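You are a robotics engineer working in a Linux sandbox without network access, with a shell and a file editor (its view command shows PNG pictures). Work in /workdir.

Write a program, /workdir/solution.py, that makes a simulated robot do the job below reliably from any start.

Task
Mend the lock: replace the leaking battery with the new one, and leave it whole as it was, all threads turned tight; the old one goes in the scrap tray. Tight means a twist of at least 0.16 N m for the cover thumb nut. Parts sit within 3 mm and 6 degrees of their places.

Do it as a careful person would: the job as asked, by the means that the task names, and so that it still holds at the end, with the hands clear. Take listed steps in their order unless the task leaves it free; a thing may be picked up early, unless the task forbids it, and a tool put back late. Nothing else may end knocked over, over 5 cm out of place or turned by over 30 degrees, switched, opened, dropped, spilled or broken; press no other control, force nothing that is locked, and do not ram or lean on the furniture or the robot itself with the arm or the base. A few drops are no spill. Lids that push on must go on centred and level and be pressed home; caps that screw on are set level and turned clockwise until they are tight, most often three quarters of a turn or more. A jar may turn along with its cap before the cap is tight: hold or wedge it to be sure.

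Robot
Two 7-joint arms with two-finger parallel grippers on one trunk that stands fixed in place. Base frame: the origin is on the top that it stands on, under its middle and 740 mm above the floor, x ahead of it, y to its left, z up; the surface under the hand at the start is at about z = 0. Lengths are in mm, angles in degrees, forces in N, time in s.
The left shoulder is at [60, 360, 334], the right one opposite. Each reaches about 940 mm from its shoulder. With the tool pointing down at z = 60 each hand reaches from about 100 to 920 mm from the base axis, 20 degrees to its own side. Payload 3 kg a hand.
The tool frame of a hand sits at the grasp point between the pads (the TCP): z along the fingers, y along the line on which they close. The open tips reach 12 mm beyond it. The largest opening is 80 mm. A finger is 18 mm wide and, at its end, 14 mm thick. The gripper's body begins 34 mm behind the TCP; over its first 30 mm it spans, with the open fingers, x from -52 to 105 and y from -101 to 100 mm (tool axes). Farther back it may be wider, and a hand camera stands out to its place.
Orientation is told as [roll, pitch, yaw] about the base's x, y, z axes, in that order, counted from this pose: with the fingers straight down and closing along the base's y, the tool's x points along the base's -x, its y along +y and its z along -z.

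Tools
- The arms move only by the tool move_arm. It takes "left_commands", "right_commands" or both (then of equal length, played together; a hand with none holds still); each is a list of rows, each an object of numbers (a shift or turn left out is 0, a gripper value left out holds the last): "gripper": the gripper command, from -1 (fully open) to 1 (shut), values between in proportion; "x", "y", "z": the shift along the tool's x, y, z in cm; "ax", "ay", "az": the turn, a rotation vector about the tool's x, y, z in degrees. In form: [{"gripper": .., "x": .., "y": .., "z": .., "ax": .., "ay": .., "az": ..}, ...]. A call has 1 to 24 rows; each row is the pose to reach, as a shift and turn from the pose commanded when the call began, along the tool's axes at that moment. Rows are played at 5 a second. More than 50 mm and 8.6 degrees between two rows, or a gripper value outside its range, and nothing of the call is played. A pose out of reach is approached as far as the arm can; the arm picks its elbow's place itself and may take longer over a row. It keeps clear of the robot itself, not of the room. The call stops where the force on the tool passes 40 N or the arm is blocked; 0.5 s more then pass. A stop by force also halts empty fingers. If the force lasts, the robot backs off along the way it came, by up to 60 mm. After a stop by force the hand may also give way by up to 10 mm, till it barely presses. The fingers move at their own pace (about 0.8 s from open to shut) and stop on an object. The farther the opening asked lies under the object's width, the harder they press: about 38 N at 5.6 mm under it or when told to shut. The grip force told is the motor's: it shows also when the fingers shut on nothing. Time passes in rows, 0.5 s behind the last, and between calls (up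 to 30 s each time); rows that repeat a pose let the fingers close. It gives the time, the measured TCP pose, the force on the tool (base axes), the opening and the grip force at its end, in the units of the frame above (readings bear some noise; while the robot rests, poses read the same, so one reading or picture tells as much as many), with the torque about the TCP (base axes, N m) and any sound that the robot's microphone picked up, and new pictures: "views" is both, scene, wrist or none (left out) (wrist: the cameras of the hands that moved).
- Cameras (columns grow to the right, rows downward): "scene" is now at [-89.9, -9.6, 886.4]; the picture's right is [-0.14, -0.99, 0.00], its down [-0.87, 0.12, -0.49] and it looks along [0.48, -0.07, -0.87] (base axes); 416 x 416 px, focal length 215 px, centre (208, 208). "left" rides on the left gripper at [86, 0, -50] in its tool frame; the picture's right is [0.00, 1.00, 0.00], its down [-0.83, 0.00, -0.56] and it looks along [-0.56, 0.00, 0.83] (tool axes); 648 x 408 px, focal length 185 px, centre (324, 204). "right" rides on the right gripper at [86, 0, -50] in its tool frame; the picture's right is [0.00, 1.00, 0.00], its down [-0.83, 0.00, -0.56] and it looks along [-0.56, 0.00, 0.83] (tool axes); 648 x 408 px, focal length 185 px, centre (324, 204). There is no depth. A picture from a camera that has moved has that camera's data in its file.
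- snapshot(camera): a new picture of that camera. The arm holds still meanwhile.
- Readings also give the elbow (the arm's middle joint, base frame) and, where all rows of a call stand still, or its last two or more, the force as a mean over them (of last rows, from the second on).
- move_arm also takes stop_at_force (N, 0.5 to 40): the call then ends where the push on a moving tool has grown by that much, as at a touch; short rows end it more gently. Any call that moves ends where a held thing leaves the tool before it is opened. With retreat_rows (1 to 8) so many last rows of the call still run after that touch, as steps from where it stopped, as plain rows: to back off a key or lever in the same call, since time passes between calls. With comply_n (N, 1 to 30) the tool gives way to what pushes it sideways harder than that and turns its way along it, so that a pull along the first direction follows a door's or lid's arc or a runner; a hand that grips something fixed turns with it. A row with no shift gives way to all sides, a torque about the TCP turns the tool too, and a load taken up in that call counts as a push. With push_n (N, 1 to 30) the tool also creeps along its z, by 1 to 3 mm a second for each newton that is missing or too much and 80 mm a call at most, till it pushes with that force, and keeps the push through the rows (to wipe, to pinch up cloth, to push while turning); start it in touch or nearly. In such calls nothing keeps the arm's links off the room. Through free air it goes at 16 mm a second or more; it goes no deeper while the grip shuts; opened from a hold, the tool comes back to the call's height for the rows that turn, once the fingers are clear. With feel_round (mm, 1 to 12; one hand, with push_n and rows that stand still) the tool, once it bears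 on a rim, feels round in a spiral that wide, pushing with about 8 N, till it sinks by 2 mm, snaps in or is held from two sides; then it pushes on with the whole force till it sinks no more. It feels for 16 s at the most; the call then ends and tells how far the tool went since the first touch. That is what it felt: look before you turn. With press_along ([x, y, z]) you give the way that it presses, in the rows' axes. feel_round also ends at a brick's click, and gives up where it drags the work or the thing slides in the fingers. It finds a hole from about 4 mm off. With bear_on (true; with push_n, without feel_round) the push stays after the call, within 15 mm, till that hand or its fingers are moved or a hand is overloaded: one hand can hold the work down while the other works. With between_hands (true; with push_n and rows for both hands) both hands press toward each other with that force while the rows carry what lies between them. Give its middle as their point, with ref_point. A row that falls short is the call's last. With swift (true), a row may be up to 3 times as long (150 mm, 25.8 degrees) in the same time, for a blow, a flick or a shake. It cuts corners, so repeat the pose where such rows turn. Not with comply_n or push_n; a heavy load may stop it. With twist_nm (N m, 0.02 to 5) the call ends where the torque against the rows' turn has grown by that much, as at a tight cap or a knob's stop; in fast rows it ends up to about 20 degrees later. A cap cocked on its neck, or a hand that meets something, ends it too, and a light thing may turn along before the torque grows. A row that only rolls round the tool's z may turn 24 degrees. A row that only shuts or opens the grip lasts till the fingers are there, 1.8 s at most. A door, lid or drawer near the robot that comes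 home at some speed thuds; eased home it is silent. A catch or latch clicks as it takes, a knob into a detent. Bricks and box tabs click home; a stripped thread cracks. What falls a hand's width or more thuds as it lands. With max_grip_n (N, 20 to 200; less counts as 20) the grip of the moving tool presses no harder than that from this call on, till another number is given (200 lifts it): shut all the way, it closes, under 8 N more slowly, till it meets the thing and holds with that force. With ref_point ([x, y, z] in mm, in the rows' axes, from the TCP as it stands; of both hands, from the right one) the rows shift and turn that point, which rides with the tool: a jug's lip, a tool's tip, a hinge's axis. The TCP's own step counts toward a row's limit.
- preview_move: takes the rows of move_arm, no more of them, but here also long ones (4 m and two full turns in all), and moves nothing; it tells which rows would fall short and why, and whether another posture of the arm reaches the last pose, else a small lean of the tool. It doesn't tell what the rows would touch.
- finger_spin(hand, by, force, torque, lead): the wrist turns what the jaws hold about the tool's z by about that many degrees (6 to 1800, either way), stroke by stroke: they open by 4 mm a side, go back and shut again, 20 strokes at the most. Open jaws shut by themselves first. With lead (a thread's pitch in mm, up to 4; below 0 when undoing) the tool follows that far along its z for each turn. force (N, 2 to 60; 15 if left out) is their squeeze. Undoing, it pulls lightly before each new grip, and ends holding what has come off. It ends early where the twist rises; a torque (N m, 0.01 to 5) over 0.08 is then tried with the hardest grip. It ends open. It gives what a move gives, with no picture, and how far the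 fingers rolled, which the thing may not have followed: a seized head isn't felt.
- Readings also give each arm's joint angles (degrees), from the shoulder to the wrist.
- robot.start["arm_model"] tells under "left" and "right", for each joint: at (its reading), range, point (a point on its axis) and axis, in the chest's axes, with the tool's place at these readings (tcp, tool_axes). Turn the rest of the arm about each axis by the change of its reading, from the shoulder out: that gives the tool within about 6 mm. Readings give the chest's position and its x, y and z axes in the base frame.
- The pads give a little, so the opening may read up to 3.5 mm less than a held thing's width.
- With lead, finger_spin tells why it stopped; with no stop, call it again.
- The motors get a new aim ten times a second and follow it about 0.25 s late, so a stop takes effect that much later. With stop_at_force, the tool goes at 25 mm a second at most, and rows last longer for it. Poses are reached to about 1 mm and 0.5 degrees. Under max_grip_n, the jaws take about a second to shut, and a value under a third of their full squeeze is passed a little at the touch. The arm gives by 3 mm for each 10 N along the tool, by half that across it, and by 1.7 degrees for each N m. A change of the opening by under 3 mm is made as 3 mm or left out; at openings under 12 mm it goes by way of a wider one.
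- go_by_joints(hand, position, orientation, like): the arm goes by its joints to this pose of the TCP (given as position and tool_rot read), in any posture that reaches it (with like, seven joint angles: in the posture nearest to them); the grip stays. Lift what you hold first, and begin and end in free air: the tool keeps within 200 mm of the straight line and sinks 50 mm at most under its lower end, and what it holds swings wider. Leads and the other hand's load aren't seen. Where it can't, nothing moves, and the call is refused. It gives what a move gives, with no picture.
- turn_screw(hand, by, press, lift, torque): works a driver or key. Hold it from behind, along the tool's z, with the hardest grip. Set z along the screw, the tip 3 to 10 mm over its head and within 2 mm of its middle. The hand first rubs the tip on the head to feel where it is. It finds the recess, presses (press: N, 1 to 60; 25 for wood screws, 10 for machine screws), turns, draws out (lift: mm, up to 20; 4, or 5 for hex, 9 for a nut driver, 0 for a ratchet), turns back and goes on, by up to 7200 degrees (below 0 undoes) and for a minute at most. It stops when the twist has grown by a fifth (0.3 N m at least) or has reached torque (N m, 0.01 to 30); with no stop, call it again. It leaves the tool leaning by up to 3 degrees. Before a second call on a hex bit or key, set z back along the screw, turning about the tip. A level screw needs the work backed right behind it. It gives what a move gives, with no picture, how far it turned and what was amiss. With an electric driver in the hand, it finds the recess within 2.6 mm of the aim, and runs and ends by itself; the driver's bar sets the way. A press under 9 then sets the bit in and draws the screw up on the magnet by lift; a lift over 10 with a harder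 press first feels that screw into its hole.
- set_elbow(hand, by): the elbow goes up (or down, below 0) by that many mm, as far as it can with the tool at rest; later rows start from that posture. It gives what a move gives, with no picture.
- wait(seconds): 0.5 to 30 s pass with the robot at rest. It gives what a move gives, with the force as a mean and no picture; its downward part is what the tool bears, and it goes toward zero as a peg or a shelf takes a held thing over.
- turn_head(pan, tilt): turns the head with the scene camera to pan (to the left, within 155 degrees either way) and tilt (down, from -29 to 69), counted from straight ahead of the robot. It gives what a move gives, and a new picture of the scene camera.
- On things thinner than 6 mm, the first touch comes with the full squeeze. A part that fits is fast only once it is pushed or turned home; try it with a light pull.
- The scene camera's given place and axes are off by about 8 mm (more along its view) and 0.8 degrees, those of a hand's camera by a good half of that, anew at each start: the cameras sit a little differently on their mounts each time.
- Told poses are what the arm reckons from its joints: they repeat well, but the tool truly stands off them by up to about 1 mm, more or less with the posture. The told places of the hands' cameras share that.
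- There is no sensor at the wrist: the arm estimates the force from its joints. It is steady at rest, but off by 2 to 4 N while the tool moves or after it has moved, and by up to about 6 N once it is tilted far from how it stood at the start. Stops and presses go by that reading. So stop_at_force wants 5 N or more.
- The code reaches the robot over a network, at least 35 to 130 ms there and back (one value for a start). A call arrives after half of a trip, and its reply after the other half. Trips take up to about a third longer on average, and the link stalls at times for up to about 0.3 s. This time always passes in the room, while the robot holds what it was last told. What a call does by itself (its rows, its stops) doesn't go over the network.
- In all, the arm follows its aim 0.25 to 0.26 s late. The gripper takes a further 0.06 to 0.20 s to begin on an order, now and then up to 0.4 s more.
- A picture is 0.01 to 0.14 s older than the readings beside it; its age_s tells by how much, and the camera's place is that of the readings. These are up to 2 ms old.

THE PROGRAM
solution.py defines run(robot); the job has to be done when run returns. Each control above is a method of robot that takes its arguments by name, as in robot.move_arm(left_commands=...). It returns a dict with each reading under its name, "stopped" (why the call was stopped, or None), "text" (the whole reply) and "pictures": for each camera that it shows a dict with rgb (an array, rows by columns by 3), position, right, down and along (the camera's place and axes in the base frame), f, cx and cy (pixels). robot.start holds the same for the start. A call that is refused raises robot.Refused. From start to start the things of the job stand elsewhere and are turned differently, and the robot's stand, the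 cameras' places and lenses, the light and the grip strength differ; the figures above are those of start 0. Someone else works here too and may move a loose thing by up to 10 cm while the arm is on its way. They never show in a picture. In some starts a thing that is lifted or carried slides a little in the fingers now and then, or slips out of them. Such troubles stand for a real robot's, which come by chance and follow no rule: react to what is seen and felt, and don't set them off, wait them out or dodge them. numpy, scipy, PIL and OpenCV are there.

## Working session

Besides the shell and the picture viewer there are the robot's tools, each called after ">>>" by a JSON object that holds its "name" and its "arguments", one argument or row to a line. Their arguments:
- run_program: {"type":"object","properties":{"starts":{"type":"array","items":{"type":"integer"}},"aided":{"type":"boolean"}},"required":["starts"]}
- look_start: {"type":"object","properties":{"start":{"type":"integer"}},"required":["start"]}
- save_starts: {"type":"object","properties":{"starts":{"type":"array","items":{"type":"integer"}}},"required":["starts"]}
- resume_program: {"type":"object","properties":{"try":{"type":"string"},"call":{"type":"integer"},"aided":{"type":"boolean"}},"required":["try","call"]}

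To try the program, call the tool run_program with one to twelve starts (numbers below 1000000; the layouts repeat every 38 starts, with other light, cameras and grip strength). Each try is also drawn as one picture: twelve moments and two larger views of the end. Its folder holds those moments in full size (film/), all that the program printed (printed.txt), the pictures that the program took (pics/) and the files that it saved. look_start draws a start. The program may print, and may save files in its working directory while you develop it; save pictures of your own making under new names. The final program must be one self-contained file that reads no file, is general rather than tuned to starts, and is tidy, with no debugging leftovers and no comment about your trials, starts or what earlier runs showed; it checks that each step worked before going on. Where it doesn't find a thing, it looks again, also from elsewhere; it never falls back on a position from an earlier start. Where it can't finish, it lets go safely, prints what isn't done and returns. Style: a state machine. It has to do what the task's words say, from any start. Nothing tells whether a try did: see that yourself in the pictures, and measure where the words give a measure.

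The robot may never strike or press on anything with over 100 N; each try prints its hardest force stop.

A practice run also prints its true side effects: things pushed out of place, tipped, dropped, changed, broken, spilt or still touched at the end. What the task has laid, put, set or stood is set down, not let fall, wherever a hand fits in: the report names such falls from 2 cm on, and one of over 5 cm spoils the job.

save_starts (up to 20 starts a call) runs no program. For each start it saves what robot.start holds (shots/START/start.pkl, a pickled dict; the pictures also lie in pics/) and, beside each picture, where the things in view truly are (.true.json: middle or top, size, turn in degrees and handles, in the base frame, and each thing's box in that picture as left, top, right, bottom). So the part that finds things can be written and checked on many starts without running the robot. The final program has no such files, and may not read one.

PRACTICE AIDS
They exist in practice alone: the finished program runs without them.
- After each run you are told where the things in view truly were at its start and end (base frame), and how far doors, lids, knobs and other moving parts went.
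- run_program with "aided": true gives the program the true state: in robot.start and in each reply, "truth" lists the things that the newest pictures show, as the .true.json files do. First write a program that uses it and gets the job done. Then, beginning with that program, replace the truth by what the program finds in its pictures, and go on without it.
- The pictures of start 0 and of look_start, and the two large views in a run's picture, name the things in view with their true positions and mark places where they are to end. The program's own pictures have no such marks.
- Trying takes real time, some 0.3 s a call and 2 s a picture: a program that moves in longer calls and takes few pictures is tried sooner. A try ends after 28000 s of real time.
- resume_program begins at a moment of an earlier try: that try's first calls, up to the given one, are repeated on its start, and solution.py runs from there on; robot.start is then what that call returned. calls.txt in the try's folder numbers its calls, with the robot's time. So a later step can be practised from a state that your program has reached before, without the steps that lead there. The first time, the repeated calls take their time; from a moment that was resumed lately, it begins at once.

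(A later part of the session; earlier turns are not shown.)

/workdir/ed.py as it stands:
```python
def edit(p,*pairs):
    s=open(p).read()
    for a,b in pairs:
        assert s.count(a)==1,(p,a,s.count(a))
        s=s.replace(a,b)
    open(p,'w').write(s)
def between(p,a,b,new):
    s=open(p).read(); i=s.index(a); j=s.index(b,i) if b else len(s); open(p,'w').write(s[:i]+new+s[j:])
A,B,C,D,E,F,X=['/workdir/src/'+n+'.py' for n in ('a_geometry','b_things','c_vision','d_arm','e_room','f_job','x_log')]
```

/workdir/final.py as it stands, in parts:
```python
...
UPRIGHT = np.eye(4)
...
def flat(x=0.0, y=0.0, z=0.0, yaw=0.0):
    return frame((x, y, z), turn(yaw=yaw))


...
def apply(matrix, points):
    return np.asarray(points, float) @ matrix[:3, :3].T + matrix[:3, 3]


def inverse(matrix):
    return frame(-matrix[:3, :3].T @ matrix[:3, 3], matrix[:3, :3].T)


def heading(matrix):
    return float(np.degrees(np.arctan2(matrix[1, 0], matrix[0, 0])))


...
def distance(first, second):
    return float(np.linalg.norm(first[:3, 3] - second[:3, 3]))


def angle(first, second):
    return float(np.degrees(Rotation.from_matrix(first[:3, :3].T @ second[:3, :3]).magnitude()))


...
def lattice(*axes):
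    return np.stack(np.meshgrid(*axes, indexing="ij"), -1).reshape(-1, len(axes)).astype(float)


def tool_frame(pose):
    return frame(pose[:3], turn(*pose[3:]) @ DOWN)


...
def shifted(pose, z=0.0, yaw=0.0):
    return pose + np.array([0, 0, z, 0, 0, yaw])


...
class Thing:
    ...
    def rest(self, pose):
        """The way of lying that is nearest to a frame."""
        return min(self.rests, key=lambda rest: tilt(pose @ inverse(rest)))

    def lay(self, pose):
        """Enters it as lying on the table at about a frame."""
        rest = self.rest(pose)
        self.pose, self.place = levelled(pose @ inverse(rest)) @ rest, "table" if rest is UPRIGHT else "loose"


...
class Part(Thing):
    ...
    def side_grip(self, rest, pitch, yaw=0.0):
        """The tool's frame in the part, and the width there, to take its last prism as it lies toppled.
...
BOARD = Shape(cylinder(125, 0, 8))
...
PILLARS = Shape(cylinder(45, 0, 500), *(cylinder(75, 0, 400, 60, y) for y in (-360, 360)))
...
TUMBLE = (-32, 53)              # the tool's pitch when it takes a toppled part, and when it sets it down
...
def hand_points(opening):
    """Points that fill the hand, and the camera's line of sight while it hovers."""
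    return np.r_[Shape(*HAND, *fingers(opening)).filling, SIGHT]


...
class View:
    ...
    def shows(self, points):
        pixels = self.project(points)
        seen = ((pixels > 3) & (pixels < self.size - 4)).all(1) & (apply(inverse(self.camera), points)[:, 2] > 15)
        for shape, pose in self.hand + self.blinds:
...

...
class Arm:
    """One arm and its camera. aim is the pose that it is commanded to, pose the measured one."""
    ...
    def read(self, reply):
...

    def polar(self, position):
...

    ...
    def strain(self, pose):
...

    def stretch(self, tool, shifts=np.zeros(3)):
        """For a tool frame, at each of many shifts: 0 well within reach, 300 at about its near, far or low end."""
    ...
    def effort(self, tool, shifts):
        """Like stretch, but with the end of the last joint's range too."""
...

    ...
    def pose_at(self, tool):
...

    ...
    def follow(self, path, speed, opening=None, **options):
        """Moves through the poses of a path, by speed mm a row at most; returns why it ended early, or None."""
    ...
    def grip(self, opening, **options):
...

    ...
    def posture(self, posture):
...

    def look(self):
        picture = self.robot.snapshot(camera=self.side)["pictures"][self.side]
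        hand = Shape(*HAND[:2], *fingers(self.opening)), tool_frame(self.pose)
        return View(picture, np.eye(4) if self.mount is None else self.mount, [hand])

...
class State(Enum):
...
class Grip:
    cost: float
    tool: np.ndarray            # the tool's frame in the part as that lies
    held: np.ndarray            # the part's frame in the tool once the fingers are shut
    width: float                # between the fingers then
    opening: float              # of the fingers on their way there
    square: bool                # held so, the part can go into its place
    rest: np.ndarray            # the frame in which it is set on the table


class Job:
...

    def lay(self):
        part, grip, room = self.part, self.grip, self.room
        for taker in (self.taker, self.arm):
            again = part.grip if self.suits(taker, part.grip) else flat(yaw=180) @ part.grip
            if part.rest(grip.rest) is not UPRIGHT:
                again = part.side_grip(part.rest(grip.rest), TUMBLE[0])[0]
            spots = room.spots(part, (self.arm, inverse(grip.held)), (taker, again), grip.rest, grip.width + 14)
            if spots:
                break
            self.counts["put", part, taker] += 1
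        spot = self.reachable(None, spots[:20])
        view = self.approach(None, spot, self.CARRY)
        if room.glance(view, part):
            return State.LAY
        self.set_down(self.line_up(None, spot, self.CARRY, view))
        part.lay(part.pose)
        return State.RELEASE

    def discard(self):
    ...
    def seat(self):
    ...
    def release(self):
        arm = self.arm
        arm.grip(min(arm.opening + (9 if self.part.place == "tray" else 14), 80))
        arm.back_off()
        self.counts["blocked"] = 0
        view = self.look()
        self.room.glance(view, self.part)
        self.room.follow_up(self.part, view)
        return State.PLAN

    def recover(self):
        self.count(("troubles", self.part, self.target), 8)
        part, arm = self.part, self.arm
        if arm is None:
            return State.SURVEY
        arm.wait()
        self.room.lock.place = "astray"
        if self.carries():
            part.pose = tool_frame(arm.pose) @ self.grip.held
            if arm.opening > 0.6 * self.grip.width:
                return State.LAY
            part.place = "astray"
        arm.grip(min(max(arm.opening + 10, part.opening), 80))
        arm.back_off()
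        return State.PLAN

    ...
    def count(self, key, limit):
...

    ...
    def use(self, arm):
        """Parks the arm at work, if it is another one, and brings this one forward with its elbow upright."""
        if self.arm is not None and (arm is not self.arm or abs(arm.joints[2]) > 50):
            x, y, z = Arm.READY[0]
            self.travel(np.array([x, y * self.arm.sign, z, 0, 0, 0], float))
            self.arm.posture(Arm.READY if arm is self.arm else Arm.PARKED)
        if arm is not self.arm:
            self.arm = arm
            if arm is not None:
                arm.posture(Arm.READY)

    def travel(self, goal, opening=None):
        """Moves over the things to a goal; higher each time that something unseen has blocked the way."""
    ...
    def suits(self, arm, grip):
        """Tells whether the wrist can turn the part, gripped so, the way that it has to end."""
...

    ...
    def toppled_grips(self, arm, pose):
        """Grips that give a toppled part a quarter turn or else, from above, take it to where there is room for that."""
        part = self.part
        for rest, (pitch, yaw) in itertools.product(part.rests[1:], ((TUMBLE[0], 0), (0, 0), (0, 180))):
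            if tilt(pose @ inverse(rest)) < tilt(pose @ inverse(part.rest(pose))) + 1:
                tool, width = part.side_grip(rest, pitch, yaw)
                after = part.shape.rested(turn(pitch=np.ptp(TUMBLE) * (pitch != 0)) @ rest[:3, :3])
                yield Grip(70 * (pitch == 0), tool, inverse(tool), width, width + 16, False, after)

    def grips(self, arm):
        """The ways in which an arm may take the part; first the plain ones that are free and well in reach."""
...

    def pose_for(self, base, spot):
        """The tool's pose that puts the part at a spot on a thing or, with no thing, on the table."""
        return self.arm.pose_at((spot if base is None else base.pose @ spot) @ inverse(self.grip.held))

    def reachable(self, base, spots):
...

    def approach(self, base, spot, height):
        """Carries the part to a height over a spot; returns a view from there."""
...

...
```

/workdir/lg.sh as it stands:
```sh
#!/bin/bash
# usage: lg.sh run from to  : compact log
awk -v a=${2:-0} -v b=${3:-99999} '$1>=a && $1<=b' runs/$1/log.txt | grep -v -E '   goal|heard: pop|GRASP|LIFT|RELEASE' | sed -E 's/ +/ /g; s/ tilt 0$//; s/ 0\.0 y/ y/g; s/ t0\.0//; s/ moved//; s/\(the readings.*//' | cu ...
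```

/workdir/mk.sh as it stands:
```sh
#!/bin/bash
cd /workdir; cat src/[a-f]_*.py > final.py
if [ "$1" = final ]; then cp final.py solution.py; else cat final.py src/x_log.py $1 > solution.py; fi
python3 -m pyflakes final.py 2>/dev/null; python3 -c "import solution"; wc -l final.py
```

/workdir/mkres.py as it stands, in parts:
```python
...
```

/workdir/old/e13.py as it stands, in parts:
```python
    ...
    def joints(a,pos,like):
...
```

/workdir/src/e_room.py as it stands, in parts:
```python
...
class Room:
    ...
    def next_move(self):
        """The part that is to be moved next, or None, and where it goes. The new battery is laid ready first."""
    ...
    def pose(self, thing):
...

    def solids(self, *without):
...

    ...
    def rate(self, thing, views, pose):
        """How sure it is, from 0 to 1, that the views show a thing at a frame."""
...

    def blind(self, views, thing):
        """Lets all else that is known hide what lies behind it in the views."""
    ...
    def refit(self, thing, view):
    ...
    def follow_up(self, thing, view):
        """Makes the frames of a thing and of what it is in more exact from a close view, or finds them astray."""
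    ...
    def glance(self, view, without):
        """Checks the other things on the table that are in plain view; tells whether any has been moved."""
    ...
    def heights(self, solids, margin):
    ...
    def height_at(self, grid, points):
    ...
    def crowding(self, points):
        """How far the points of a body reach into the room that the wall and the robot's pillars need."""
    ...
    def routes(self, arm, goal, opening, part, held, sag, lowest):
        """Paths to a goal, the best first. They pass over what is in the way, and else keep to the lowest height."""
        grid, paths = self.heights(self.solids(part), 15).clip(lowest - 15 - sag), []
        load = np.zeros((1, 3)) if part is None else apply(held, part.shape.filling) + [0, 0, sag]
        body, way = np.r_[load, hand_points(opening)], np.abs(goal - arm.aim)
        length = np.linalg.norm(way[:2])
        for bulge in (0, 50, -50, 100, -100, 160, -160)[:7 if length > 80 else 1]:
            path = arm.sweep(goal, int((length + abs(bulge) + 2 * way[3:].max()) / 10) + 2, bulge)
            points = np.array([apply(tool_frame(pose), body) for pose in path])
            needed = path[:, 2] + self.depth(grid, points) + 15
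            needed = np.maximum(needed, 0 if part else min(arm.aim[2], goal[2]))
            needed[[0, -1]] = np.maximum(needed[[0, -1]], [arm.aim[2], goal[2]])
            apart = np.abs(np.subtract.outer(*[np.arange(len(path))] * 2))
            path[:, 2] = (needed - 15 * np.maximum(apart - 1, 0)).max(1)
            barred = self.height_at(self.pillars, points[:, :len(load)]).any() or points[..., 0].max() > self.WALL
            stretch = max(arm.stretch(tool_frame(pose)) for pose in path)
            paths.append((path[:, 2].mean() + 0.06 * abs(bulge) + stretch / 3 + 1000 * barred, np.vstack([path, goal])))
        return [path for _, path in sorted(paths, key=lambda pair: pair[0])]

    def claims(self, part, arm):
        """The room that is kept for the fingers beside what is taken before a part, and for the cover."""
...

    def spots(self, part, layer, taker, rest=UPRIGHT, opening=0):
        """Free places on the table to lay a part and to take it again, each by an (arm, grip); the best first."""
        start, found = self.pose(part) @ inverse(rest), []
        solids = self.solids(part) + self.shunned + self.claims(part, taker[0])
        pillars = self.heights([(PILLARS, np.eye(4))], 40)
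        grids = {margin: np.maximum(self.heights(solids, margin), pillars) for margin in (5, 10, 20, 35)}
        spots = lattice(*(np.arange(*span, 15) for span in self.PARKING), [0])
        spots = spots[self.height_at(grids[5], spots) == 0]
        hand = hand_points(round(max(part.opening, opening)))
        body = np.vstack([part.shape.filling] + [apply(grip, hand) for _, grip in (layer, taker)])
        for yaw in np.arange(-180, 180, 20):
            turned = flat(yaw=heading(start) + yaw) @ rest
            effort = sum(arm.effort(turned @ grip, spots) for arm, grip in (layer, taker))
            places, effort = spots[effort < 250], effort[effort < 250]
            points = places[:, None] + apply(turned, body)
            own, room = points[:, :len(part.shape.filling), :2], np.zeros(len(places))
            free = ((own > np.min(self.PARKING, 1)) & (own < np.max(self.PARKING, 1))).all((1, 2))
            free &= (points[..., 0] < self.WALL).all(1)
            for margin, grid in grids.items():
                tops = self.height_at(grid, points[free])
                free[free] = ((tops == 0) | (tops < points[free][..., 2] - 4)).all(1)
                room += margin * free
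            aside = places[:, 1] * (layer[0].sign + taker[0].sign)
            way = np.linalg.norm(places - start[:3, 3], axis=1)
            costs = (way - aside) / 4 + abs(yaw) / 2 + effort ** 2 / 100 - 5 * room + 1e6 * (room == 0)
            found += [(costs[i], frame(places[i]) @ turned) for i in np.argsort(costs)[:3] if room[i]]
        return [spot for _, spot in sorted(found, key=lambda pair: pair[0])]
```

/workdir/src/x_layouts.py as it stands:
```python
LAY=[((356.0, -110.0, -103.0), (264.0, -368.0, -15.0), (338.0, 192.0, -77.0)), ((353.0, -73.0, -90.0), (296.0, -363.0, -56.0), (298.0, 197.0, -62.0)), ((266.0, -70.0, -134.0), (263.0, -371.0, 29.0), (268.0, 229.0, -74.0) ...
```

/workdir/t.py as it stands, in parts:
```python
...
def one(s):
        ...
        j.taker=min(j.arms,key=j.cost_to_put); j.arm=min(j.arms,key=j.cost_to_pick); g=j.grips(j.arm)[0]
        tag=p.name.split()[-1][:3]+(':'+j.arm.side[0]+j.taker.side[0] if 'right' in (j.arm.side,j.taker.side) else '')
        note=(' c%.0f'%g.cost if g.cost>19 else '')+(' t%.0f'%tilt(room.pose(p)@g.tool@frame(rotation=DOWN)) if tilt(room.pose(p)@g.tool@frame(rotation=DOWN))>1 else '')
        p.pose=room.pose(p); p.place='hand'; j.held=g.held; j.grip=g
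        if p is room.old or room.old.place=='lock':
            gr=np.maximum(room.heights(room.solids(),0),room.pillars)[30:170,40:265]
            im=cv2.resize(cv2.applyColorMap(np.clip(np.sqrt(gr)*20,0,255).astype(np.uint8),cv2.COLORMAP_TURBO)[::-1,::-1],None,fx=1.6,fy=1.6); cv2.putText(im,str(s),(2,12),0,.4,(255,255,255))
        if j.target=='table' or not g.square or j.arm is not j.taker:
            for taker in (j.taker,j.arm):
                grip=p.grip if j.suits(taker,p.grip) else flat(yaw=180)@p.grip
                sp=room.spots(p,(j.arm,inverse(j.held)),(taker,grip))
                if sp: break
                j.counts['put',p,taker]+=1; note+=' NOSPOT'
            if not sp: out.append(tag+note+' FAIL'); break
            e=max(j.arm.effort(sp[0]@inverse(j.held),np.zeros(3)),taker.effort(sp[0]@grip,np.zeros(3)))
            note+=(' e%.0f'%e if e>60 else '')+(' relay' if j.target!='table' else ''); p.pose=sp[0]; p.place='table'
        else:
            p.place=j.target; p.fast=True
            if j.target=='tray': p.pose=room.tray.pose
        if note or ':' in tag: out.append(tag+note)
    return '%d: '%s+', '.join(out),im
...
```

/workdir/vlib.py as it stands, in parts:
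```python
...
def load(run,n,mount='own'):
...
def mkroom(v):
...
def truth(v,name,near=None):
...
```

```bash
cd /workdir && W=170 ./lg.sh 025_start7 0 900 | head -50; grep -v preview runs/025_start7/full.txt | sed -n 36,52p | cut -c1-330; python3 -c "
import pickle,pprint
d=pickle.load(open('shots/0/start.pkl','rb'));pprint.pprint(d['arm_model']['left'],width=200,compact=True)"
```

```text
 0.0 #0 REACH thumb turn l
 0.0 #1 grip c157 [588, 460, 18, 0, 54, 100] rest t87
 670.2 #5 refit p1 thumb turn 0.98 (0.8 -0.7 y-1.2) ERR 1.1 -0.4 y-0.9
 677.9 #11 held p2 0.87 d 0.0 0.1 a-0.0 op 31.5 ERR 0.8 -0.4 0.1 y-0.8
 679.4 #12 LAY thumb turn l
 693.5 #17 ! move_arm stopped in row 16 (left hand): the held thing left the tool; the commanded pose is now the measured one
 693.5 #17 TROUBLE it slipped out of the fingers
 693.5 #17 RECOVER thumb turn l
 697.5 #20 FIND lock l
 709.0 #30 recog p5 3 lock (170.4 -107.1 y-100.8) 0.92 4.8s
 709.0 #30 settle lock table t0 ERR 0.3 -0.6 y0.2
 709.0 #30 FIND thumb turn l
 725.7 #44 recog p8 3 thumb turn (255.8 -244.2 0.1 y177.4 t3.6) 0.91 5.4s
 725.7 #44 settle thumb turn table t0 ERR 1.2 0.2 y-0.6
 748.4 #49 FIND lock r
 762.1 #62 calib p11 3 (170.7 -106.3 y-100.9) ERR -0.7 -0.4 y0.1 tilt 0 mount [ 3.3 3.2 -3.7] 1.8s
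 762.1 #62 settle lock table t0 ERR -0.7 -0.4 y0.1
 762.1 #62 REACH thumb turn r
 762.1 #63 grip c230 [266, -245, 18, 0, 54, -3] rest t87
 772.5 #67 refit p12 thumb turn 0.83 (-1.7 -0.9 y0.7) ERR -0.5 -0.7 y0.2
 778.2 #71 held p13 0.72 d -0.0 -0.1 a0.0 op 31.5 ERR 0.4 -0.1 -0.0 y-0.1
 779.6 #72 LAY thumb turn r
 787.6 #75 ! move_arm right hand out of reach, approached as far as the arm can: row 5 (row 5: joint 4 at its end (1 is at the shoulder); short by 3.0 mm and 7.0 degrees)
 787.6 #75 TROUBLE the right arm stopped: out of reach
 787.6 #75 RECOVER thumb turn r
 788.7 #76 LAY thumb turn r
 790.9 #78 ! move_arm right hand out of reach, approached as far as the arm can: row 2 (row 2: joint 4 at its end (1 is at the shoulder); short by 5.0 mm and 5.0 degrees)
 790.9 #78 TROUBLE the right arm stopped: out of reach
 790.9 #78 RECOVER thumb turn r
 792.0 #79 LAY thumb turn r
 794.3 #81 ! move_arm right hand out of reach, approached as far as the arm can: row 2 (row 2: joint 4 at its end (1 is at the shoulder); short by 5.0 mm and 5.0 degrees)
 794.3 #81 TROUBLE the right arm stopped: out of reach
 794.3 #81 RECOVER thumb turn r
 795.4 #82 LAY thumb turn r
 797.7 #84 ! move_arm right hand out of reach, approached as far as the arm can: row 2 (row 2: joint 4 at its end (1 is at the shoulder); short by 5.0 mm and 4.0 degrees)
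 797.7 #84 TROUBLE the right arm stopped: out of reach
 797.7 #84 RECOVER thumb turn r
 798.8 #85 LAY thumb turn r
 801.0 #87 ! move_arm right hand out of reach, approached as far as the arm can: row 2 (row 2: joint 4 at its end (1 is at the shoulder); short by 4.0 mm and 5.0 degrees)
 801.0 #87 TROUBLE the right arm stopped: out of reach
 801.0 #87 RECOVER thumb turn r
 802.1 #88 LAY thumb turn r
 804.3 #90 ! move_arm right hand out of reach, approached as far as the arm can: row 2 (row 2: joint 4 at its end (1 is at the shoulder); short by 3.0 mm and 5.0 degrees)
 804.3 #90 TROUBLE the right arm stopped: out of reach
 804.3 #90 RECOVER thumb turn r
 805.4 #91 LAY thumb turn r
 807.7 #93 ! move_arm right hand out of reach, approached as far as the arm can: row 2 (row 2: joint 4 at its end (1 is at the shoulder); short by 3.0 mm and 5.0 degrees)
 807.7 #93 TROUBLE the right arm stopped: out of reach
 807.7 #93 RECOVER thumb turn r
 808.8 #94 LAY thumb turn r
55 754.3 snapshot {'camera': 'right'} 0 [None, None, None, None, None, None, None] taken
58 758.4 move_arm {} 15 [[302.0, -107.6, 214.9], [0.4, -0.2, 96.3], [-0.3, 0.0, -0.1], 80.0, 0.1, [40.6, -24.1, 6.2, 162.7, 4.4, 41.5, -53.4], [-0.1, 0.13, -0.03]] 
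59 758.4 snapshot {'camera': 'right'} 0 [None, None, None, None, None, None, None] taken
61 762.1 move_arm {} 14 [[351.5, -167.1, 179.1], [0.0, -0.1, 178.5], [0.1, -0.5, 1.3], 80.0, 0.1, [46.7, -18.6, -15.1, 164.3, -8.4, 34.1, -139.1], [0.14, 0.14, -0.09]] 
62 762.1 snapshot {'camera': 'right'} 0 [None, None, None, None, None, None, None] taken
65 768.5 move_arm {} 17 [[381.3, -190.3, 175.8], [0.3, 29.5, 79.0], [1.1, -1.2, 0.6], 46.0, 0.0, [37.2, -3.5, -1.1, 147.1, -22.3, 61.0, -27.7], [0.17, 0.37, -0.12]] 
66 772.5 move_arm {} 17 [[321.6, -247.4, 58.9], [0.2, 54.2, -2.4], [0.1, -0.3, 0.0], 46.0, 0.0, [27.2, 23.3, -11.7, 139.8, 19.1, 72.1, 1.4], [-0.3, -0.11, 0.3]] 
67 772.5 snapshot {'camera': 'right'} 0 [None, None, None, None, None, None, None] taken
68 774.0 move_arm {} 3 [[296.1, -245.1, 39.2], [0.2, 54.2, -1.9], [0.3, -1.9, -1.3], 46.0, 0.0, [27.9, 24.6, -10.2, 143.2, 20.8, 67.4, 0.4], [-0.02, 0.01, -0.22]] 
69 776.7 move_arm {'stop_at_force': 8.0} 10 [[266.5, -244.3, 18.3], [0.2, 54.1, -1.9], [0.5, -0.1, 0.8], 46.0, 0.1, [28.2, 26.3, -8.5, 146.9, 23.4, 62.1, -0.9], [-0.16, -0.34, 0.11]] 
70 778.2 move_arm {'max_grip_n': 200} 1 [[266.7, -244.3, 18.3], [0.2, 54.1, -1.9], [0.2, 0.0, 0.9], 31.5, 29.1, [28.2, 26.3, -8.5, 146.9, 23.4, 62.1, -0.9], [-0.16, -0.37, 0.12]] 
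71 778.2 snapshot {'camera': 'right'} 0 [None, None, None, None, None, None, None] taken
72 779.6 move_arm {} 2 [[266.8, -244.0, 27.9], [0.2, 54.1, -1.9], [-1.4, -0.2, -1.5], 31.5, 28.9, [28.3, 24.4, -8.8, 147.5, 22.8, 63.1, -0.3], [-0.26, -0.12, -0.15]] 
74 786.0 move_arm {} 14 [[269.6, -247.6, 69.0], [0.2, 13.9, 62.7], [0.5, -1.5, -0.2], 31.5, 29.1, [142.0, 42.0, -82.3, 170.6, 67.2, 44.5, -71.8], [-0.08, 0.02, -0.03]] 
75 787.6 move_arm {} 14 [[272.7, -248.1, 68.0], [0.4, 1.9, 81.9], [0.7, -1.5, 1.2], 31.5, 29.5, [145.2, 47.3, -82.1, 173.7, 89.4, 46.5, -106.3], [0.12, 0.09, 0.09]] right hand out of reach, approached as far as the arm can: row 5 (row 5: joint 4 at its end (1 is at the shoulder); short by 3.0 mm and 7.0 degrees)
76 788.7 wait {'seconds': 0.5} 0 [[272.7, -248.0, 68.0], [0.4, 2.0, 82.0], [1.0, -1.5, 1.3], 31.5, 29.1, [145.2, 47.3, -82.0, 173.7, 89.4, 46.5, -106.3], [0.12, 0.12, 0.09]] 
78 790.9 move_arm {} 14 [[273.8, -248.1, 68.0], [0.8, 1.1, 83.9], [1.0, -0.8, 1.6], 31.5, 28.7, [144.4, 46.9, -82.4, 173.7, 89.8, 46.7, -109.5], [0.1, 0.1, -0.01]] right hand out of reach, approached as far as the arm can: row 2 (row 2: joint 4 at its end (1 is at the shoulder); short by 5.0 mm and 5.0 degrees)
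{'at': [9.67, 10.36, 4.9, 107.84, -0.98, 61.87, 14.95],
 'axis': [[0.0, 0.0, -1.0], [0.1679, 0.9858, 0.0], [-0.1773, 0.0302, -0.9837], [0.2501, 0.9681, -0.0153], [-0.8518, 0.2275, 0.472], [0.258, 0.9662, -0.0002], [0.0006, 0.0, 1.0]],
 'point': [[60.0, 360.0, 0.0], [60.0, 360.0, 0.0], [116.0, 350.5, 310.9], [194.5, 329.9, 296.1], [559.6, 233.9, 187.6], [559.6, 233.9, 187.6], [644.6, 211.2, 80.5]],
 'range': [[-164.0, 164.0], [-99.0, 99.0], [-164.0, 164.0], [6.0, 174.0], [-164.0, 164.0], [-33.0, 179.0], [-209.0, 119.0]],
 'slides': [False, False, False, False, False, False, False],
 'tcp': [644.5, 211.2, -19.5],
 'tool_axes': [[-1.0, 0.0, 0.0006], [0.0, 1.0, 0.0], [-0.0006, 0.0, -1.0]]}
```

```bash
cd /workdir && cat > e1.py <<'E'
from ed import *
edit(E,('[:7 if length > 80 else 1]','[:7 if max(length, 2 * way[3:].max()) > 80 else 1]'))
edit(F,('''        if self.arm is not None and (arm is not self.arm or abs(arm.joints[2]) > 50):
            x, y, z = Arm.READY[0]
            self.travel(np.array([x, y * self.arm.sign, z, 0, 0, 0], float))
            self.arm.posture(Arm.READY if arm is self.arm else Arm.PARKED)
''','''        if self.arm is not None and (arm is not self.arm or abs(arm.joints[2]) > 50):
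            x, y, z = Arm.READY[0]
            if abs(self.arm.joints[2]) > 50:
                self.arm.follow(np.r_[self.arm.aim[:2], z, self.arm.aim[3:]], 30.0)
            if abs(self.arm.joints[2]) <= 50 or self.arm.pose[2] < 220:
                self.travel(np.array([x, y * self.arm.sign, z, 0, 0, 0], float))
            self.arm.posture(Arm.READY if arm is self.arm else Arm.PARKED)
'''),('''        part, grip, room = self.part, self.grip, self.room
        for taker''','''        part, grip, room = self.part, self.grip, self.room
        self.count(("lays", part), 16)
        self.use(self.arm)
        for taker'''),
('''        spot = self.reachable(None, spots[:20])
''','''        spot = self.reachable(None, spots[min(2 * self.counts["troubles", part, self.target], len(spots) // 2):][:20])
'''),
('''        part.lay(part.pose)
        return State.RELEASE''','''        part.lay(part.pose)
        self.tumbled = angle(grip.rest, UPRIGHT) > 1
        return State.RELEASE'''))
E
echo; cat src/x_layouts.py | cut -c1-200; time python3 t.py 23 4 6 18 31 33
```

```text
LAY=[((356.0, -110.0, -103.0), (264.0, -368.0, -15.0), (338.0, 192.0, -77.0)), ((353.0, -73.0, -90.0), (296.0, -363.0, -56.0), (298.0, 197.0, -62.0)), ((266.0, -70.0, -134.0), (263.0, -371.0, 29.0), (
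23: bat c67 t15 NOSPOT NOSPOT FAIL
4: bat:rl c61 t30 e231, bat:rr, bat c44 relay
6: bat:rl c55 t15, bat:rr
18: bat:rl c70 t30, bat:rr
31: bat:rl c62 t30
33: bat:rl c61 t15, bat:rr
real	0m40.745s
user	1m6.932s
sys	0m2.056s
```

```bash
cd /workdir && cat > q6.py <<'E'
src=open('t.py').read().split('def one(s)')[0]; exec(src)
for s in map(int,sys.argv[1:]):
    j=Job(Fake); room=j.room
    l=[t for c in ('scene','left','right') for t in json.load(open(f'shots/{s}/pics/000_{c}.true.json'))['things'] if t['name']=='leaflet'][0]
    room.leaflet.pose=flat(l['centre'][0]-15,l['centre'][1],0,l['yaw'])
    for th,(x,y,a) in zip((room.lock,room.new,room.tray),LAY[s]): th.pose=flat(x,y,8*(th is room.new),a); th.place='table'
    room.new.place='loose'; room.shunned=[(BOARD,room.new.pose)]
    j.part,j.target=room.next_move(); p=j.part; print(s,LAY[s],l['centre'])
    for arm in j.arms:
        for g in j.grips(arm)[:4]:
            tool=p.pose@g.tool; hand=apply(tool,hand_points(round(g.opening)))
            print('  ',arm.side,'c%.0f'%g.cost,arm.pose_at(tool).round().tolist(),'crowd %.0f seatcrowd %.0f stretch %.0f strain %.0f'%(room.crowding(hand),room.crowding(apply(room.lock.pose@p.seat@inverse(g.held),hand_points(44))),arm.stretch(tool),arm.strain(arm.pose_at(tool))))
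    j.taker=min(j.arms,key=j.cost_to_put); j.arm=min(j.arms,key=j.cost_to_pick); g=j.grips(j.arm)[0]
    sp=room.spots(p,(j.arm,inverse(g.held)),(j.taker,p.grip)); print(len(sp), sp and sp[0][:2,3], [a[:2,3] for _,a in room.claims(p,j.taker)])
    gr=np.maximum(room.heights(room.solids(p)+room.shunned+room.claims(p,j.taker),5),room.pillars)[30:170,40:265]
    cv2.imwrite('v/a.png',cv2.resize(cv2.applyColorMap(np.clip(np.sqrt(gr)*20,0,255).astype(np.uint8),cv2.COLORMAP_TURBO)[::-1,::-1],None,fx=3,fy=3))
E
python3 q6.py 4 6 18 31 23
```

```text
4 ((296.0, -113.0, -92.0), (267.0, -433.0, 4.0), (307.0, 170.0, -98.0)) [572.0, -121.0, 133.0]
   left c171 [267.0, -433.0, 26.0, 0.0, 15.0, -211.0] crowd 0 seatcrowd 0 stretch 172 strain 91
   left c190 [267.0, -433.0, 26.0, 0.0, 15.0, -196.0] crowd 0 seatcrowd 0 stretch 317 strain 76
   left c192 [247.0, -434.0, 26.0, 0.0, 15.0, -211.0] crowd 12 seatcrowd 0 stretch 133 strain 90
   left c192 [287.0, -432.0, 26.0, 0.0, 15.0, -211.0] crowd 0 seatcrowd 0 stretch 218 strain 92
   right c61 [267.0, -433.0, 27.0, 0.0, 30.0, 4.0] crowd 0 seatcrowd 0 stretch 0 strain 21
   right c68 [287.0, -432.0, 27.0, 0.0, 30.0, 4.0] crowd 0 seatcrowd 0 stretch 0 strain 23
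   right c82 [247.0, -434.0, 27.0, 0.0, 30.0, 4.0] crowd 0 seatcrowd 0 stretch 131 strain 19
   right c113 [267.0, -433.0, 27.0, 0.0, 30.0, -16.0] crowd 0 seatcrowd 0 stretch 0 strain 41
2 [185.  75.] [array([ 267., -433.]), array([ 267., -433.]), array([440., 330.]), array([440., 330.])]
6 ((289.0, -100.0, -39.0), (314.0, -455.0, 155.0), (310.0, 178.0, -117.0)) [582.0, -110.0, 133.0]
   left c139 [296.0, -447.0, 27.0, 0.0, 30.0, -205.0] crowd 18 seatcrowd 0 stretch 195 strain 87
   left c141 [314.0, -455.0, 27.0, 0.0, 30.0, -225.0] crowd 0 seatcrowd 0 stretch 173 strain 108
   left c176 [296.0, -447.0, 27.0, 0.0, 30.0, -225.0] crowd 15 seatcrowd 0 stretch 167 strain 107
   left c178 [314.0, -455.0, 27.0, 0.0, 30.0, -205.0] crowd 0 seatcrowd 0 stretch 374 strain 88
   right c55 [314.0, -455.0, 26.0, -0.0, 15.0, -25.0] crowd 0 seatcrowd 0 stretch 0 strain 49
   right c62 [332.0, -463.0, 26.0, -0.0, 15.0, -25.0] crowd 0 seatcrowd 0 stretch 0 strain 49
   right c70 [314.0, -455.0, 27.0, 0.0, 30.0, -25.0] crowd 0 seatcrowd 0 stretch 0 strain 49
   right c77 [332.0, -463.0, 27.0, 0.0, 30.0, -25.0] crowd 0 seatcrowd 0 stretch 0 strain 49
33 [485. 300.] [array([ 314., -455.]), array([ 314., -455.]), array([395., 435.]), array([395., 435.])]
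18 ((378.0, -133.0, -82.0), (242.0, -459.0, 151.0), (273.0, 151.0, -58.0)) [627.0, -103.0, 133.0]
   left c182 [225.0, -449.0, 26.0, 0.0, 15.0, -209.0] crowd 24 seatcrowd 0 stretch 310 strain 86
   left c193 [225.0, -449.0, 26.0, 0.0, 15.0, -229.0] crowd 32 seatcrowd 0 stretch 157 strain 106
   left c201 [225.0, -449.0, 26.0, 0.0, 15.0, -244.0] crowd 24 seatcrowd 0 stretch 92 strain 121
   left c212 [242.0, -459.0, 27.0, 0.0, 30.0, -209.0] crowd 62 seatcrowd 0 stretch 172 strain 87
   right c70 [242.0, -459.0, 27.0, 0.0, 30.0, -29.0] crowd 0 seatcrowd 0 stretch 11 strain 45
   right c77 [259.0, -469.0, 27.0, 0.0, 30.0, -29.0] crowd 0 seatcrowd 0 stretch 0 strain 45
   right c109 [225.0, -449.0, 27.0, 0.0, 30.0, -29.0] crowd 0 seatcrowd 0 stretch 199 strain 45
   right c122 [242.0, -459.0, 27.0, -0.0, 30.0, -9.0] crowd 0 seatcrowd 0 stretch 49 strain 25
37 [ 215. -210.] [array([ 242., -459.]), array([ 242., -459.]), array([410., 330.]), array([410., 330.])]
31 ((228.0, -105.0, -51.0), (251.0, -456.0, -31.0), (345.0, 171.0, -119.0)) [546.0, -171.0, 133.0]
   left c155 [234.0, -446.0, 26.0, 0.0, 15.0, -211.0] crowd 18 seatcrowd 0 stretch 262 strain 89
   left c178 [234.0, -446.0, 26.0, 0.0, 15.0, -231.0] crowd 25 seatcrowd 0 stretch 119 strain 109
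   left c182 [234.0, -446.0, 26.0, 0.0, 15.0, -246.0] crowd 12 seatcrowd 0 stretch 61 strain 124
   left c195 [251.0, -456.0, 27.0, 0.0, 30.0, -211.0] crowd 56 seatcrowd 0 stretch 116 strain 90
   right c62 [251.0, -456.0, 27.0, 0.0, 30.0, -31.0] crowd 0 seatcrowd 0 stretch 0 strain 49
   right c69 [268.0, -466.0, 27.0, 0.0, 30.0, -31.0] crowd 0 seatcrowd 0 stretch 0 strain 48
   right c85 [234.0, -446.0, 27.0, 0.0, 30.0, -31.0] crowd 0 seatcrowd 0 stretch 139 strain 49
   right c112 [251.0, -456.0, 27.0, -0.0, 30.0, -11.0] crowd 0 seatcrowd 0 stretch 0 strain 29
2 [ 320. -300.] [array([ 251., -456.]), array([ 251., -456.]), array([410., 345.]), array([410., 345.])]
23 ((255.0, -131.0, -97.0), (325.0, -346.0, -145.0), (273.0, 134.0, -109.0)) [563.0, -46.0, 133.0]
   left c67 [341.0, -335.0, 26.0, 0.0, 15.0, 35.0] crowd 0 seatcrowd 0 stretch 0 strain 147
   left c82 [341.0, -335.0, 27.0, 0.0, 30.0, 35.0] crowd 0 seatcrowd 0 stretch 0 strain 147
   left c83 [325.0, -346.0, 24.0, 0.0, 0.0, -165.0] crowd 0 seatcrowd 0 stretch 0 strain 51
   left c88 [309.0, -357.0, 24.0, 0.0, 0.0, -125.0] crowd 0 seatcrowd 0 stretch 0 strain 10
   right c60 [341.0, -335.0, 26.0, 0.0, 15.0, 35.0] crowd 0 seatcrowd 0 stretch 0 strain 15
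   right c75 [341.0, -335.0, 27.0, 0.0, 30.0, 35.0] crowd 0 seatcrowd 0 stretch 0 strain 15
   right c95 [325.0, -346.0, 27.0, 0.0, 30.0, 35.0] crowd 0 seatcrowd 0 stretch 0 strain 13
   right c106 [325.0, -346.0, 26.0, -0.0, 15.0, 15.0] crowd 0 seatcrowd 0 stretch 17 strain 33
0 [] [array([ 325., -346.]), array([ 325., -346.]), array([440., 345.]), array([440., 345.])]
```

View /workdir/v/a.png

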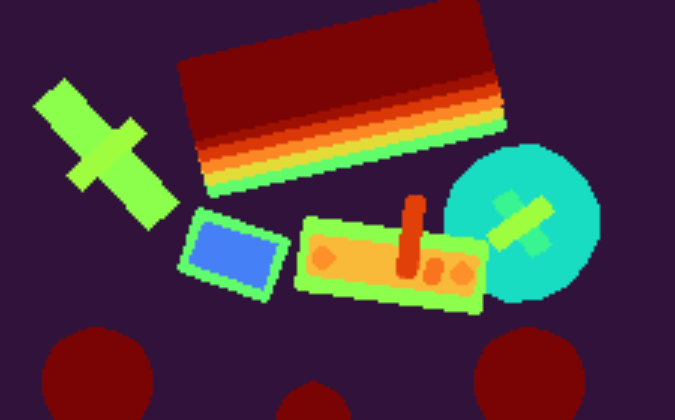

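```bash
cd /workdir && cat >> q6.py <<'E'
    part=p; layer=(j.arm,inverse(g.held)); taker=(j.taker,p.grip); self=room; rest=UPRIGHT
    start = self.pose(part) @ inverse(rest); print(j.arm.side,j.taker.side,j.suits(j.taker,p.grip))
    solids = self.solids(part) + self.shunned + self.claims(part, taker[0])
    pillars = self.heights([(PILLARS, np.eye(4))], 40)
    grid=np.maximum(self.heights(solids, 5), pillars)
    spots = lattice(*(np.arange(*span, 15) for span in self.PARKING), [0]); spots = spots[self.height_at(grid, spots) == 0]
    hand = hand_points(44)
    for yaw in np.arange(-180,180,20):
        turned = flat(yaw=heading(start) + yaw); out=[]
        ok=np.ones(len(spots),bool)
        for arm,grip in (layer,taker): e=arm.effort(turned@grip,spots); ok&=e<250; out.append((e<250).sum())
        out.append(ok.sum())
        for body in (part.shape.filling,apply(layer[1],hand),apply(taker[1],hand)):
            pts=spots[:,None]+apply(turned,body); tops=self.height_at(grid,pts); f=((tops==0)|(tops<pts[...,2]-4)).all(1)&(pts[...,0]<670).all(1); out.append((ok&f).sum())
        print(yaw,out and [int(o) for o in out])
E
python3 q6.py 23 | tail -19
```

```text
left left True
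-180 [618, 380, 346, 74, 2, 5]
-160 [638, 269, 246, 74, 0, 1]
-140 [664, 214, 203, 81, 1, 3]
-120 [700, 127, 127, 50, 7, 18]
-100 [735, 198, 188, 76, 0, 11]
-80 [757, 352, 329, 72, 2, 17]
-60 [763, 393, 373, 53, 4, 12]
-40 [756, 517, 504, 86, 12, 12]
-20 [620, 632, 511, 91, 4, 11]
0 [490, 637, 408, 90, 6, 4]
20 [337, 637, 275, 87, 15, 10]
40 [262, 637, 227, 88, 24, 11]
60 [146, 637, 131, 53, 35, 20]
80 [169, 637, 152, 51, 2, 0]
100 [342, 637, 302, 56, 2, 0]
120 [368, 637, 336, 45, 0, 2]
140 [486, 637, 474, 83, 0, 10]
160 [597, 495, 444, 74, 3, 27]
```

```bash
cd /workdir && cat > e1.py <<'E'
from ed import *
edit(E,('[:7 if length > 80 else 1]','[:7 if max(length, 2 * way[3:].max()) > 80 else 1]'),
('''    def spots(self, part, layer, taker, rest=UPRIGHT, opening=0):''','''    def spots(self, part, layer, taker, rest=UPRIGHT, opening=0, claims=()):'''),
('self.solids(part) + self.shunned + self.claims(part, taker[0])','[*self.solids(part), *self.shunned, *claims]'))
edit(D,('''    def look(self):''','''    def unwind(self):
        """Where the elbow has swung aside: rises, away from the shoulder, and takes the ready posture again."""
        if abs(self.joints[2]) > 50:
            out = (self.aim[:2] - self.shoulder[:2]) * max(380 / self.polar(self.aim)[0] - 1, 0)
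            self.follow(shifted(self.aim, 60), 30.0)
            self.follow(np.r_[self.aim[:2] + out, self.READY[0][2], self.aim[3:]], 30.0)
            self.posture(self.READY)

    def look(self):'''))
between(F,'    def lay(self):','        view = self.approach(None','''    def lay(self):
        part, room = self.part, self.room
        self.count(("lays", part), 20)
        spots = self.free_spots()
        spot = self.reachable(None, spots[min(2 * self.counts["troubles", part, self.target], len(spots) // 2):][:20])
''')
edit(F,('''    def pose_for(self, base''','''    def free_spots(self):
        """Places to lay the part. Short of room it uses what was kept for others, or leaves out the other arm."""
        part, grip, room = self.part, self.grip, self.room
        for taker in (self.taker, self.arm):
            again = part.grip if self.suits(taker, part.grip) else flat(yaw=180) @ part.grip
            if part.rest(grip.rest) is not UPRIGHT:
                again = part.side_grip(part.rest(grip.rest), TUMBLE[0])[0]
            for claims in (room.claims(part, taker), ()):
                spots = room.spots(part, (self.arm, inverse(grip.held)), (taker, again), grip.rest, grip.width + 14, claims)
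                if spots:
                    return spots
            self.counts["put", part, taker] += 1
        return []

    def pose_for(self, base'''),
('''        """Parks the arm at work, if it is another one, and brings this one forward with its elbow upright."""
        if self.arm is not None and (arm is not self.arm or abs(arm.joints[2]) > 50):
            x, y, z = Arm.READY[0]
            self.travel(np.array([x, y * self.arm.sign, z, 0, 0, 0], float))
            self.arm.posture(Arm.READY if arm is self.arm else Arm.PARKED)
        if arm is not self.arm:
            self.arm = arm
''','''        """Parks the arm at work, if it is another one, and brings this one forward."""
        if self.arm is not None:
            self.arm.unwind()
        if arm is not self.arm:
            if self.arm is not None:
                x, y, z = Arm.READY[0]
                self.travel(np.array([x, y * self.arm.sign, z, 0, 0, 0], float))
                self.arm.posture(Arm.PARKED)
            self.arm = arm
'''),
('''            part.pose = tool_frame(arm.pose) @ self.grip.held
            if arm.opening > 0.6 * self.grip.width:
                return State.LAY
''','''            if arm.opening > 0.6 * self.grip.width:
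                arm.unwind()
            part.pose = tool_frame(arm.pose) @ self.grip.held
            if arm.opening > 0.6 * self.grip.width:
                return State.LAY
'''),
('''        self.counts["blocked"] = 0
        view = self.look()
        self.room.glance(view, self.part)
        self.room.follow_up(self.part, view)
''','''        self.counts["blocked"] = 0
        view = self.look()
        self.room.glance(view, self.part)
        self.room.follow_up(self.part, view)
        if self.grip.tumbles:
            self.part.place = "astray"
'''),
('''    rest: np.ndarray            # the frame in which it is set on the table
''','''    rest: np.ndarray            # the frame in which it is set on the table
    tumbles: bool = False       # that is another way up than it lay
'''),
('width + 16, False, after)','width + 16, False, after, pitch != 0)'))
s=open('t.py').read()
a=s.index('            for taker in'); b=s.index('            if not sp')
s=s[:a]+'''            sp=j.free_spots(); taker=j.taker; grip=p.grip if j.suits(taker,p.grip) else flat(yaw=180)@p.grip
            note+=' NOSPOT'*j.counts['put',p,taker]+(' n%d'%len(sp))*(len(sp)<6)
'''+s[b:]
open('t.py','w').write(s)
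E
python3 e1.py; ./mk.sh; time python3 t.py
```

```text
1620 final.py
0: bat c42
1: bat c33, bat:rr
2: bat c37, bat:rr
3: bat c59 t15
4: bat:rl c61 t30 n2 e231, bat:rr, bat c44 relay
5: bat c52 t15
6: bat:rl c55 t15, bat:rr
7: bat c34, cov n5, bat:rr c26
8: bat c40, bat:rr
9: bat c127 t15, bat:rr
10: bat c82 e69
11: bat c56 t15, bat:rr
12: bat c101, cov n3, bat:rr
13: bat c67 t15, nut c26, bat:lr e73 relay, bat:rr, nut c26
14: bat c31, cov n3, bat:rr
15: bat c85, bat:rr
16: bat c59, bat c24
17: bat c32, bat:rr c31
18: bat:rl c70 t30, bat:rr
19: bat c98 e79, bat:rr c24
20: bat c32, bat:rr
21: bat c33, bat:rr
22: bat c62, cov n2, bat:rr
23: bat c67 t15, bat:rr
24: bat c67, nut c29, cla c52, bat c51, bat c29, cla c28
25: bat c46
26: bat c74 t15, tur c29
27: bat c39
28: bat c107 t15, bat:rr
29: bat c39, bat:rr
30: bat c112
31: bat:rl c62 t30 n2
32: bat c34, bat:rr
33: bat:rl c61 t15, bat:rr
34: bat c36
35: bat c110 t15
36: bat:rl c62 t30
37: bat c39, bat:rr
real	3m21.937s
user	6m28.765s
sys	0m8.397s
```

```bash
cd /workdir && cat > q7.py <<'E'
from vlib import *
import sys
for run in sys.argv[1:]:
    log=open(f'runs/{run}/log.txt').read()
    ns=sorted({int(n) for n in re.findall(r'(?:refit|held) p(\d+)',log)}); checked=0; low=[]
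    for n in ns:
        v=load(run,n); r=mkroom(v); part=r.by[v.d['part']]
        for th in (r.tray,*r.parts):
            if th.place!='table' or th is part or distance(v.camera,th.pose)>300: continue
            r.blind([v],th)
            if v.shows(apply(th.pose,th.shape.filling)).mean()<=.7: continue
            checked+=1; s=r.rate(th,[v],th.pose)
            if s<.5:
                s2=r.refit(th,v)[0]; T=truth(v,th.name,th.pose)
                low.append(f"p{n} {th.name} {s:.2f} {s2:.2f}{' ALARM' if s2<.35 else ''} d{distance(v.camera,th.pose):.0f} off {'?' if T is None else round(distance(T,th.pose))}")
    print(run,checked,'; '.join(low),flush=True)
E
(python3 q7.py 021_start{13,14,19,22,30,7,9} 019_start{0,12,14,15,24,31,36,7} > q7.out 2>&1 &) ; grep -n -E "recog p(27|76) " runs/021_start{24,9}/log.txt; python3 mkres.py 021_start24 27; ./mk.sh src/x_res.py; sed -n 128,132p runs/021_start24/calls.txt | cut -c1-150
```

```text
runs/021_start24/log.txt:45: 194.3 #130    recog p27 3 lever None False 9.3s
runs/021_start9/log.txt:213: 876.3 #535    recog p76 3 thumb turn (451.1 398.1 -2.6 y22.3 t6.4) 0.71 3.9s
1620 final.py
128 190.3 s preview_move
129 194.3 s move_arm
130 194.3 s snapshot
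131 203.8 s preview_move
132 205.1 s move_arm
```

>>> {"name": "resume_program", "arguments": {
  "try": "021_start24",
  "call": 130,
  "aided": true
}}

```text
start 24: the program ran to its end; ended at 1014 s after 375 calls; force stops 0; side effects: none; picture: runs/026_start24/film.png
truly, at the start (base frame, mm): door lock middle [139.0, -57.0, 48.0], turned -99.0 degrees; new battery middle [251.0, -297.0, 17.0], turned -5.0 degrees; lock cover middle [139.0, -57.0, 55.0], turned -99.0 degrees; cover thumb nut middle [157.0, 58.0, 80.0], turned -99.0 degrees; cover thumb nut middle [120.0, -171.0, 80.0], turned -99.0 degrees; thumb turn middle [127.0, -126.0, 85.0], turned -99.0 degrees; door lever middle [185.0, -91.0, 95.0], turned -99.0 degrees; lock scrap top [345.0, 111.0, 4.0], turned 145.0 degrees; leaflet middle [592.0, -64.0, 133.0], turned -87.0 degrees; scrap tray middle [345.0, 111.0, 15.0], turned 145.0 degrees; parts board middle [251.0, -341.0, 4.0], turned -126.0 degrees
truly, at the end (base frame, mm): door lock middle [139.0, -57.0, 48.0], turned -99.0 degrees; new battery middle [562.0, 420.0, 9.0], turned 36.0 degrees; lock cover middle [139.0, -57.0, 55.0], turned -99.0 degrees; cover thumb nut middle [157.0, 58.0, 80.0], turned -99.0 degrees; cover thumb nut middle [120.0, -171.0, 80.0], turned -99.0 degrees; thumb turn middle [127.0, -126.0, 85.0], turned -99.0 degrees; door lever middle [235.0, -221.0, 11.0], turned -123.0 degrees; lock scrap top [345.0, 111.0, 4.0], turned 145.0 degrees
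GRASP (lever): the fingers did not get it
GRASP (lever): the fingers did not get it
GRASP (lever): the fingers did not get it
GRASP (lever): the fingers did not get it
GRASP (lever): the fingers did not get it
GRASP (lever): the fingers did not get it
GRASP (lever): the fingers did not get it
GRASP (lever): the fingers did not get it
GRASP (lever): the fingers did not get it
The job is not done. The old battery is not in the scrap tray, the new one is not in the lock. Not fitted or not fast: lever.
t 1013.7 calls 375 pics 67
```

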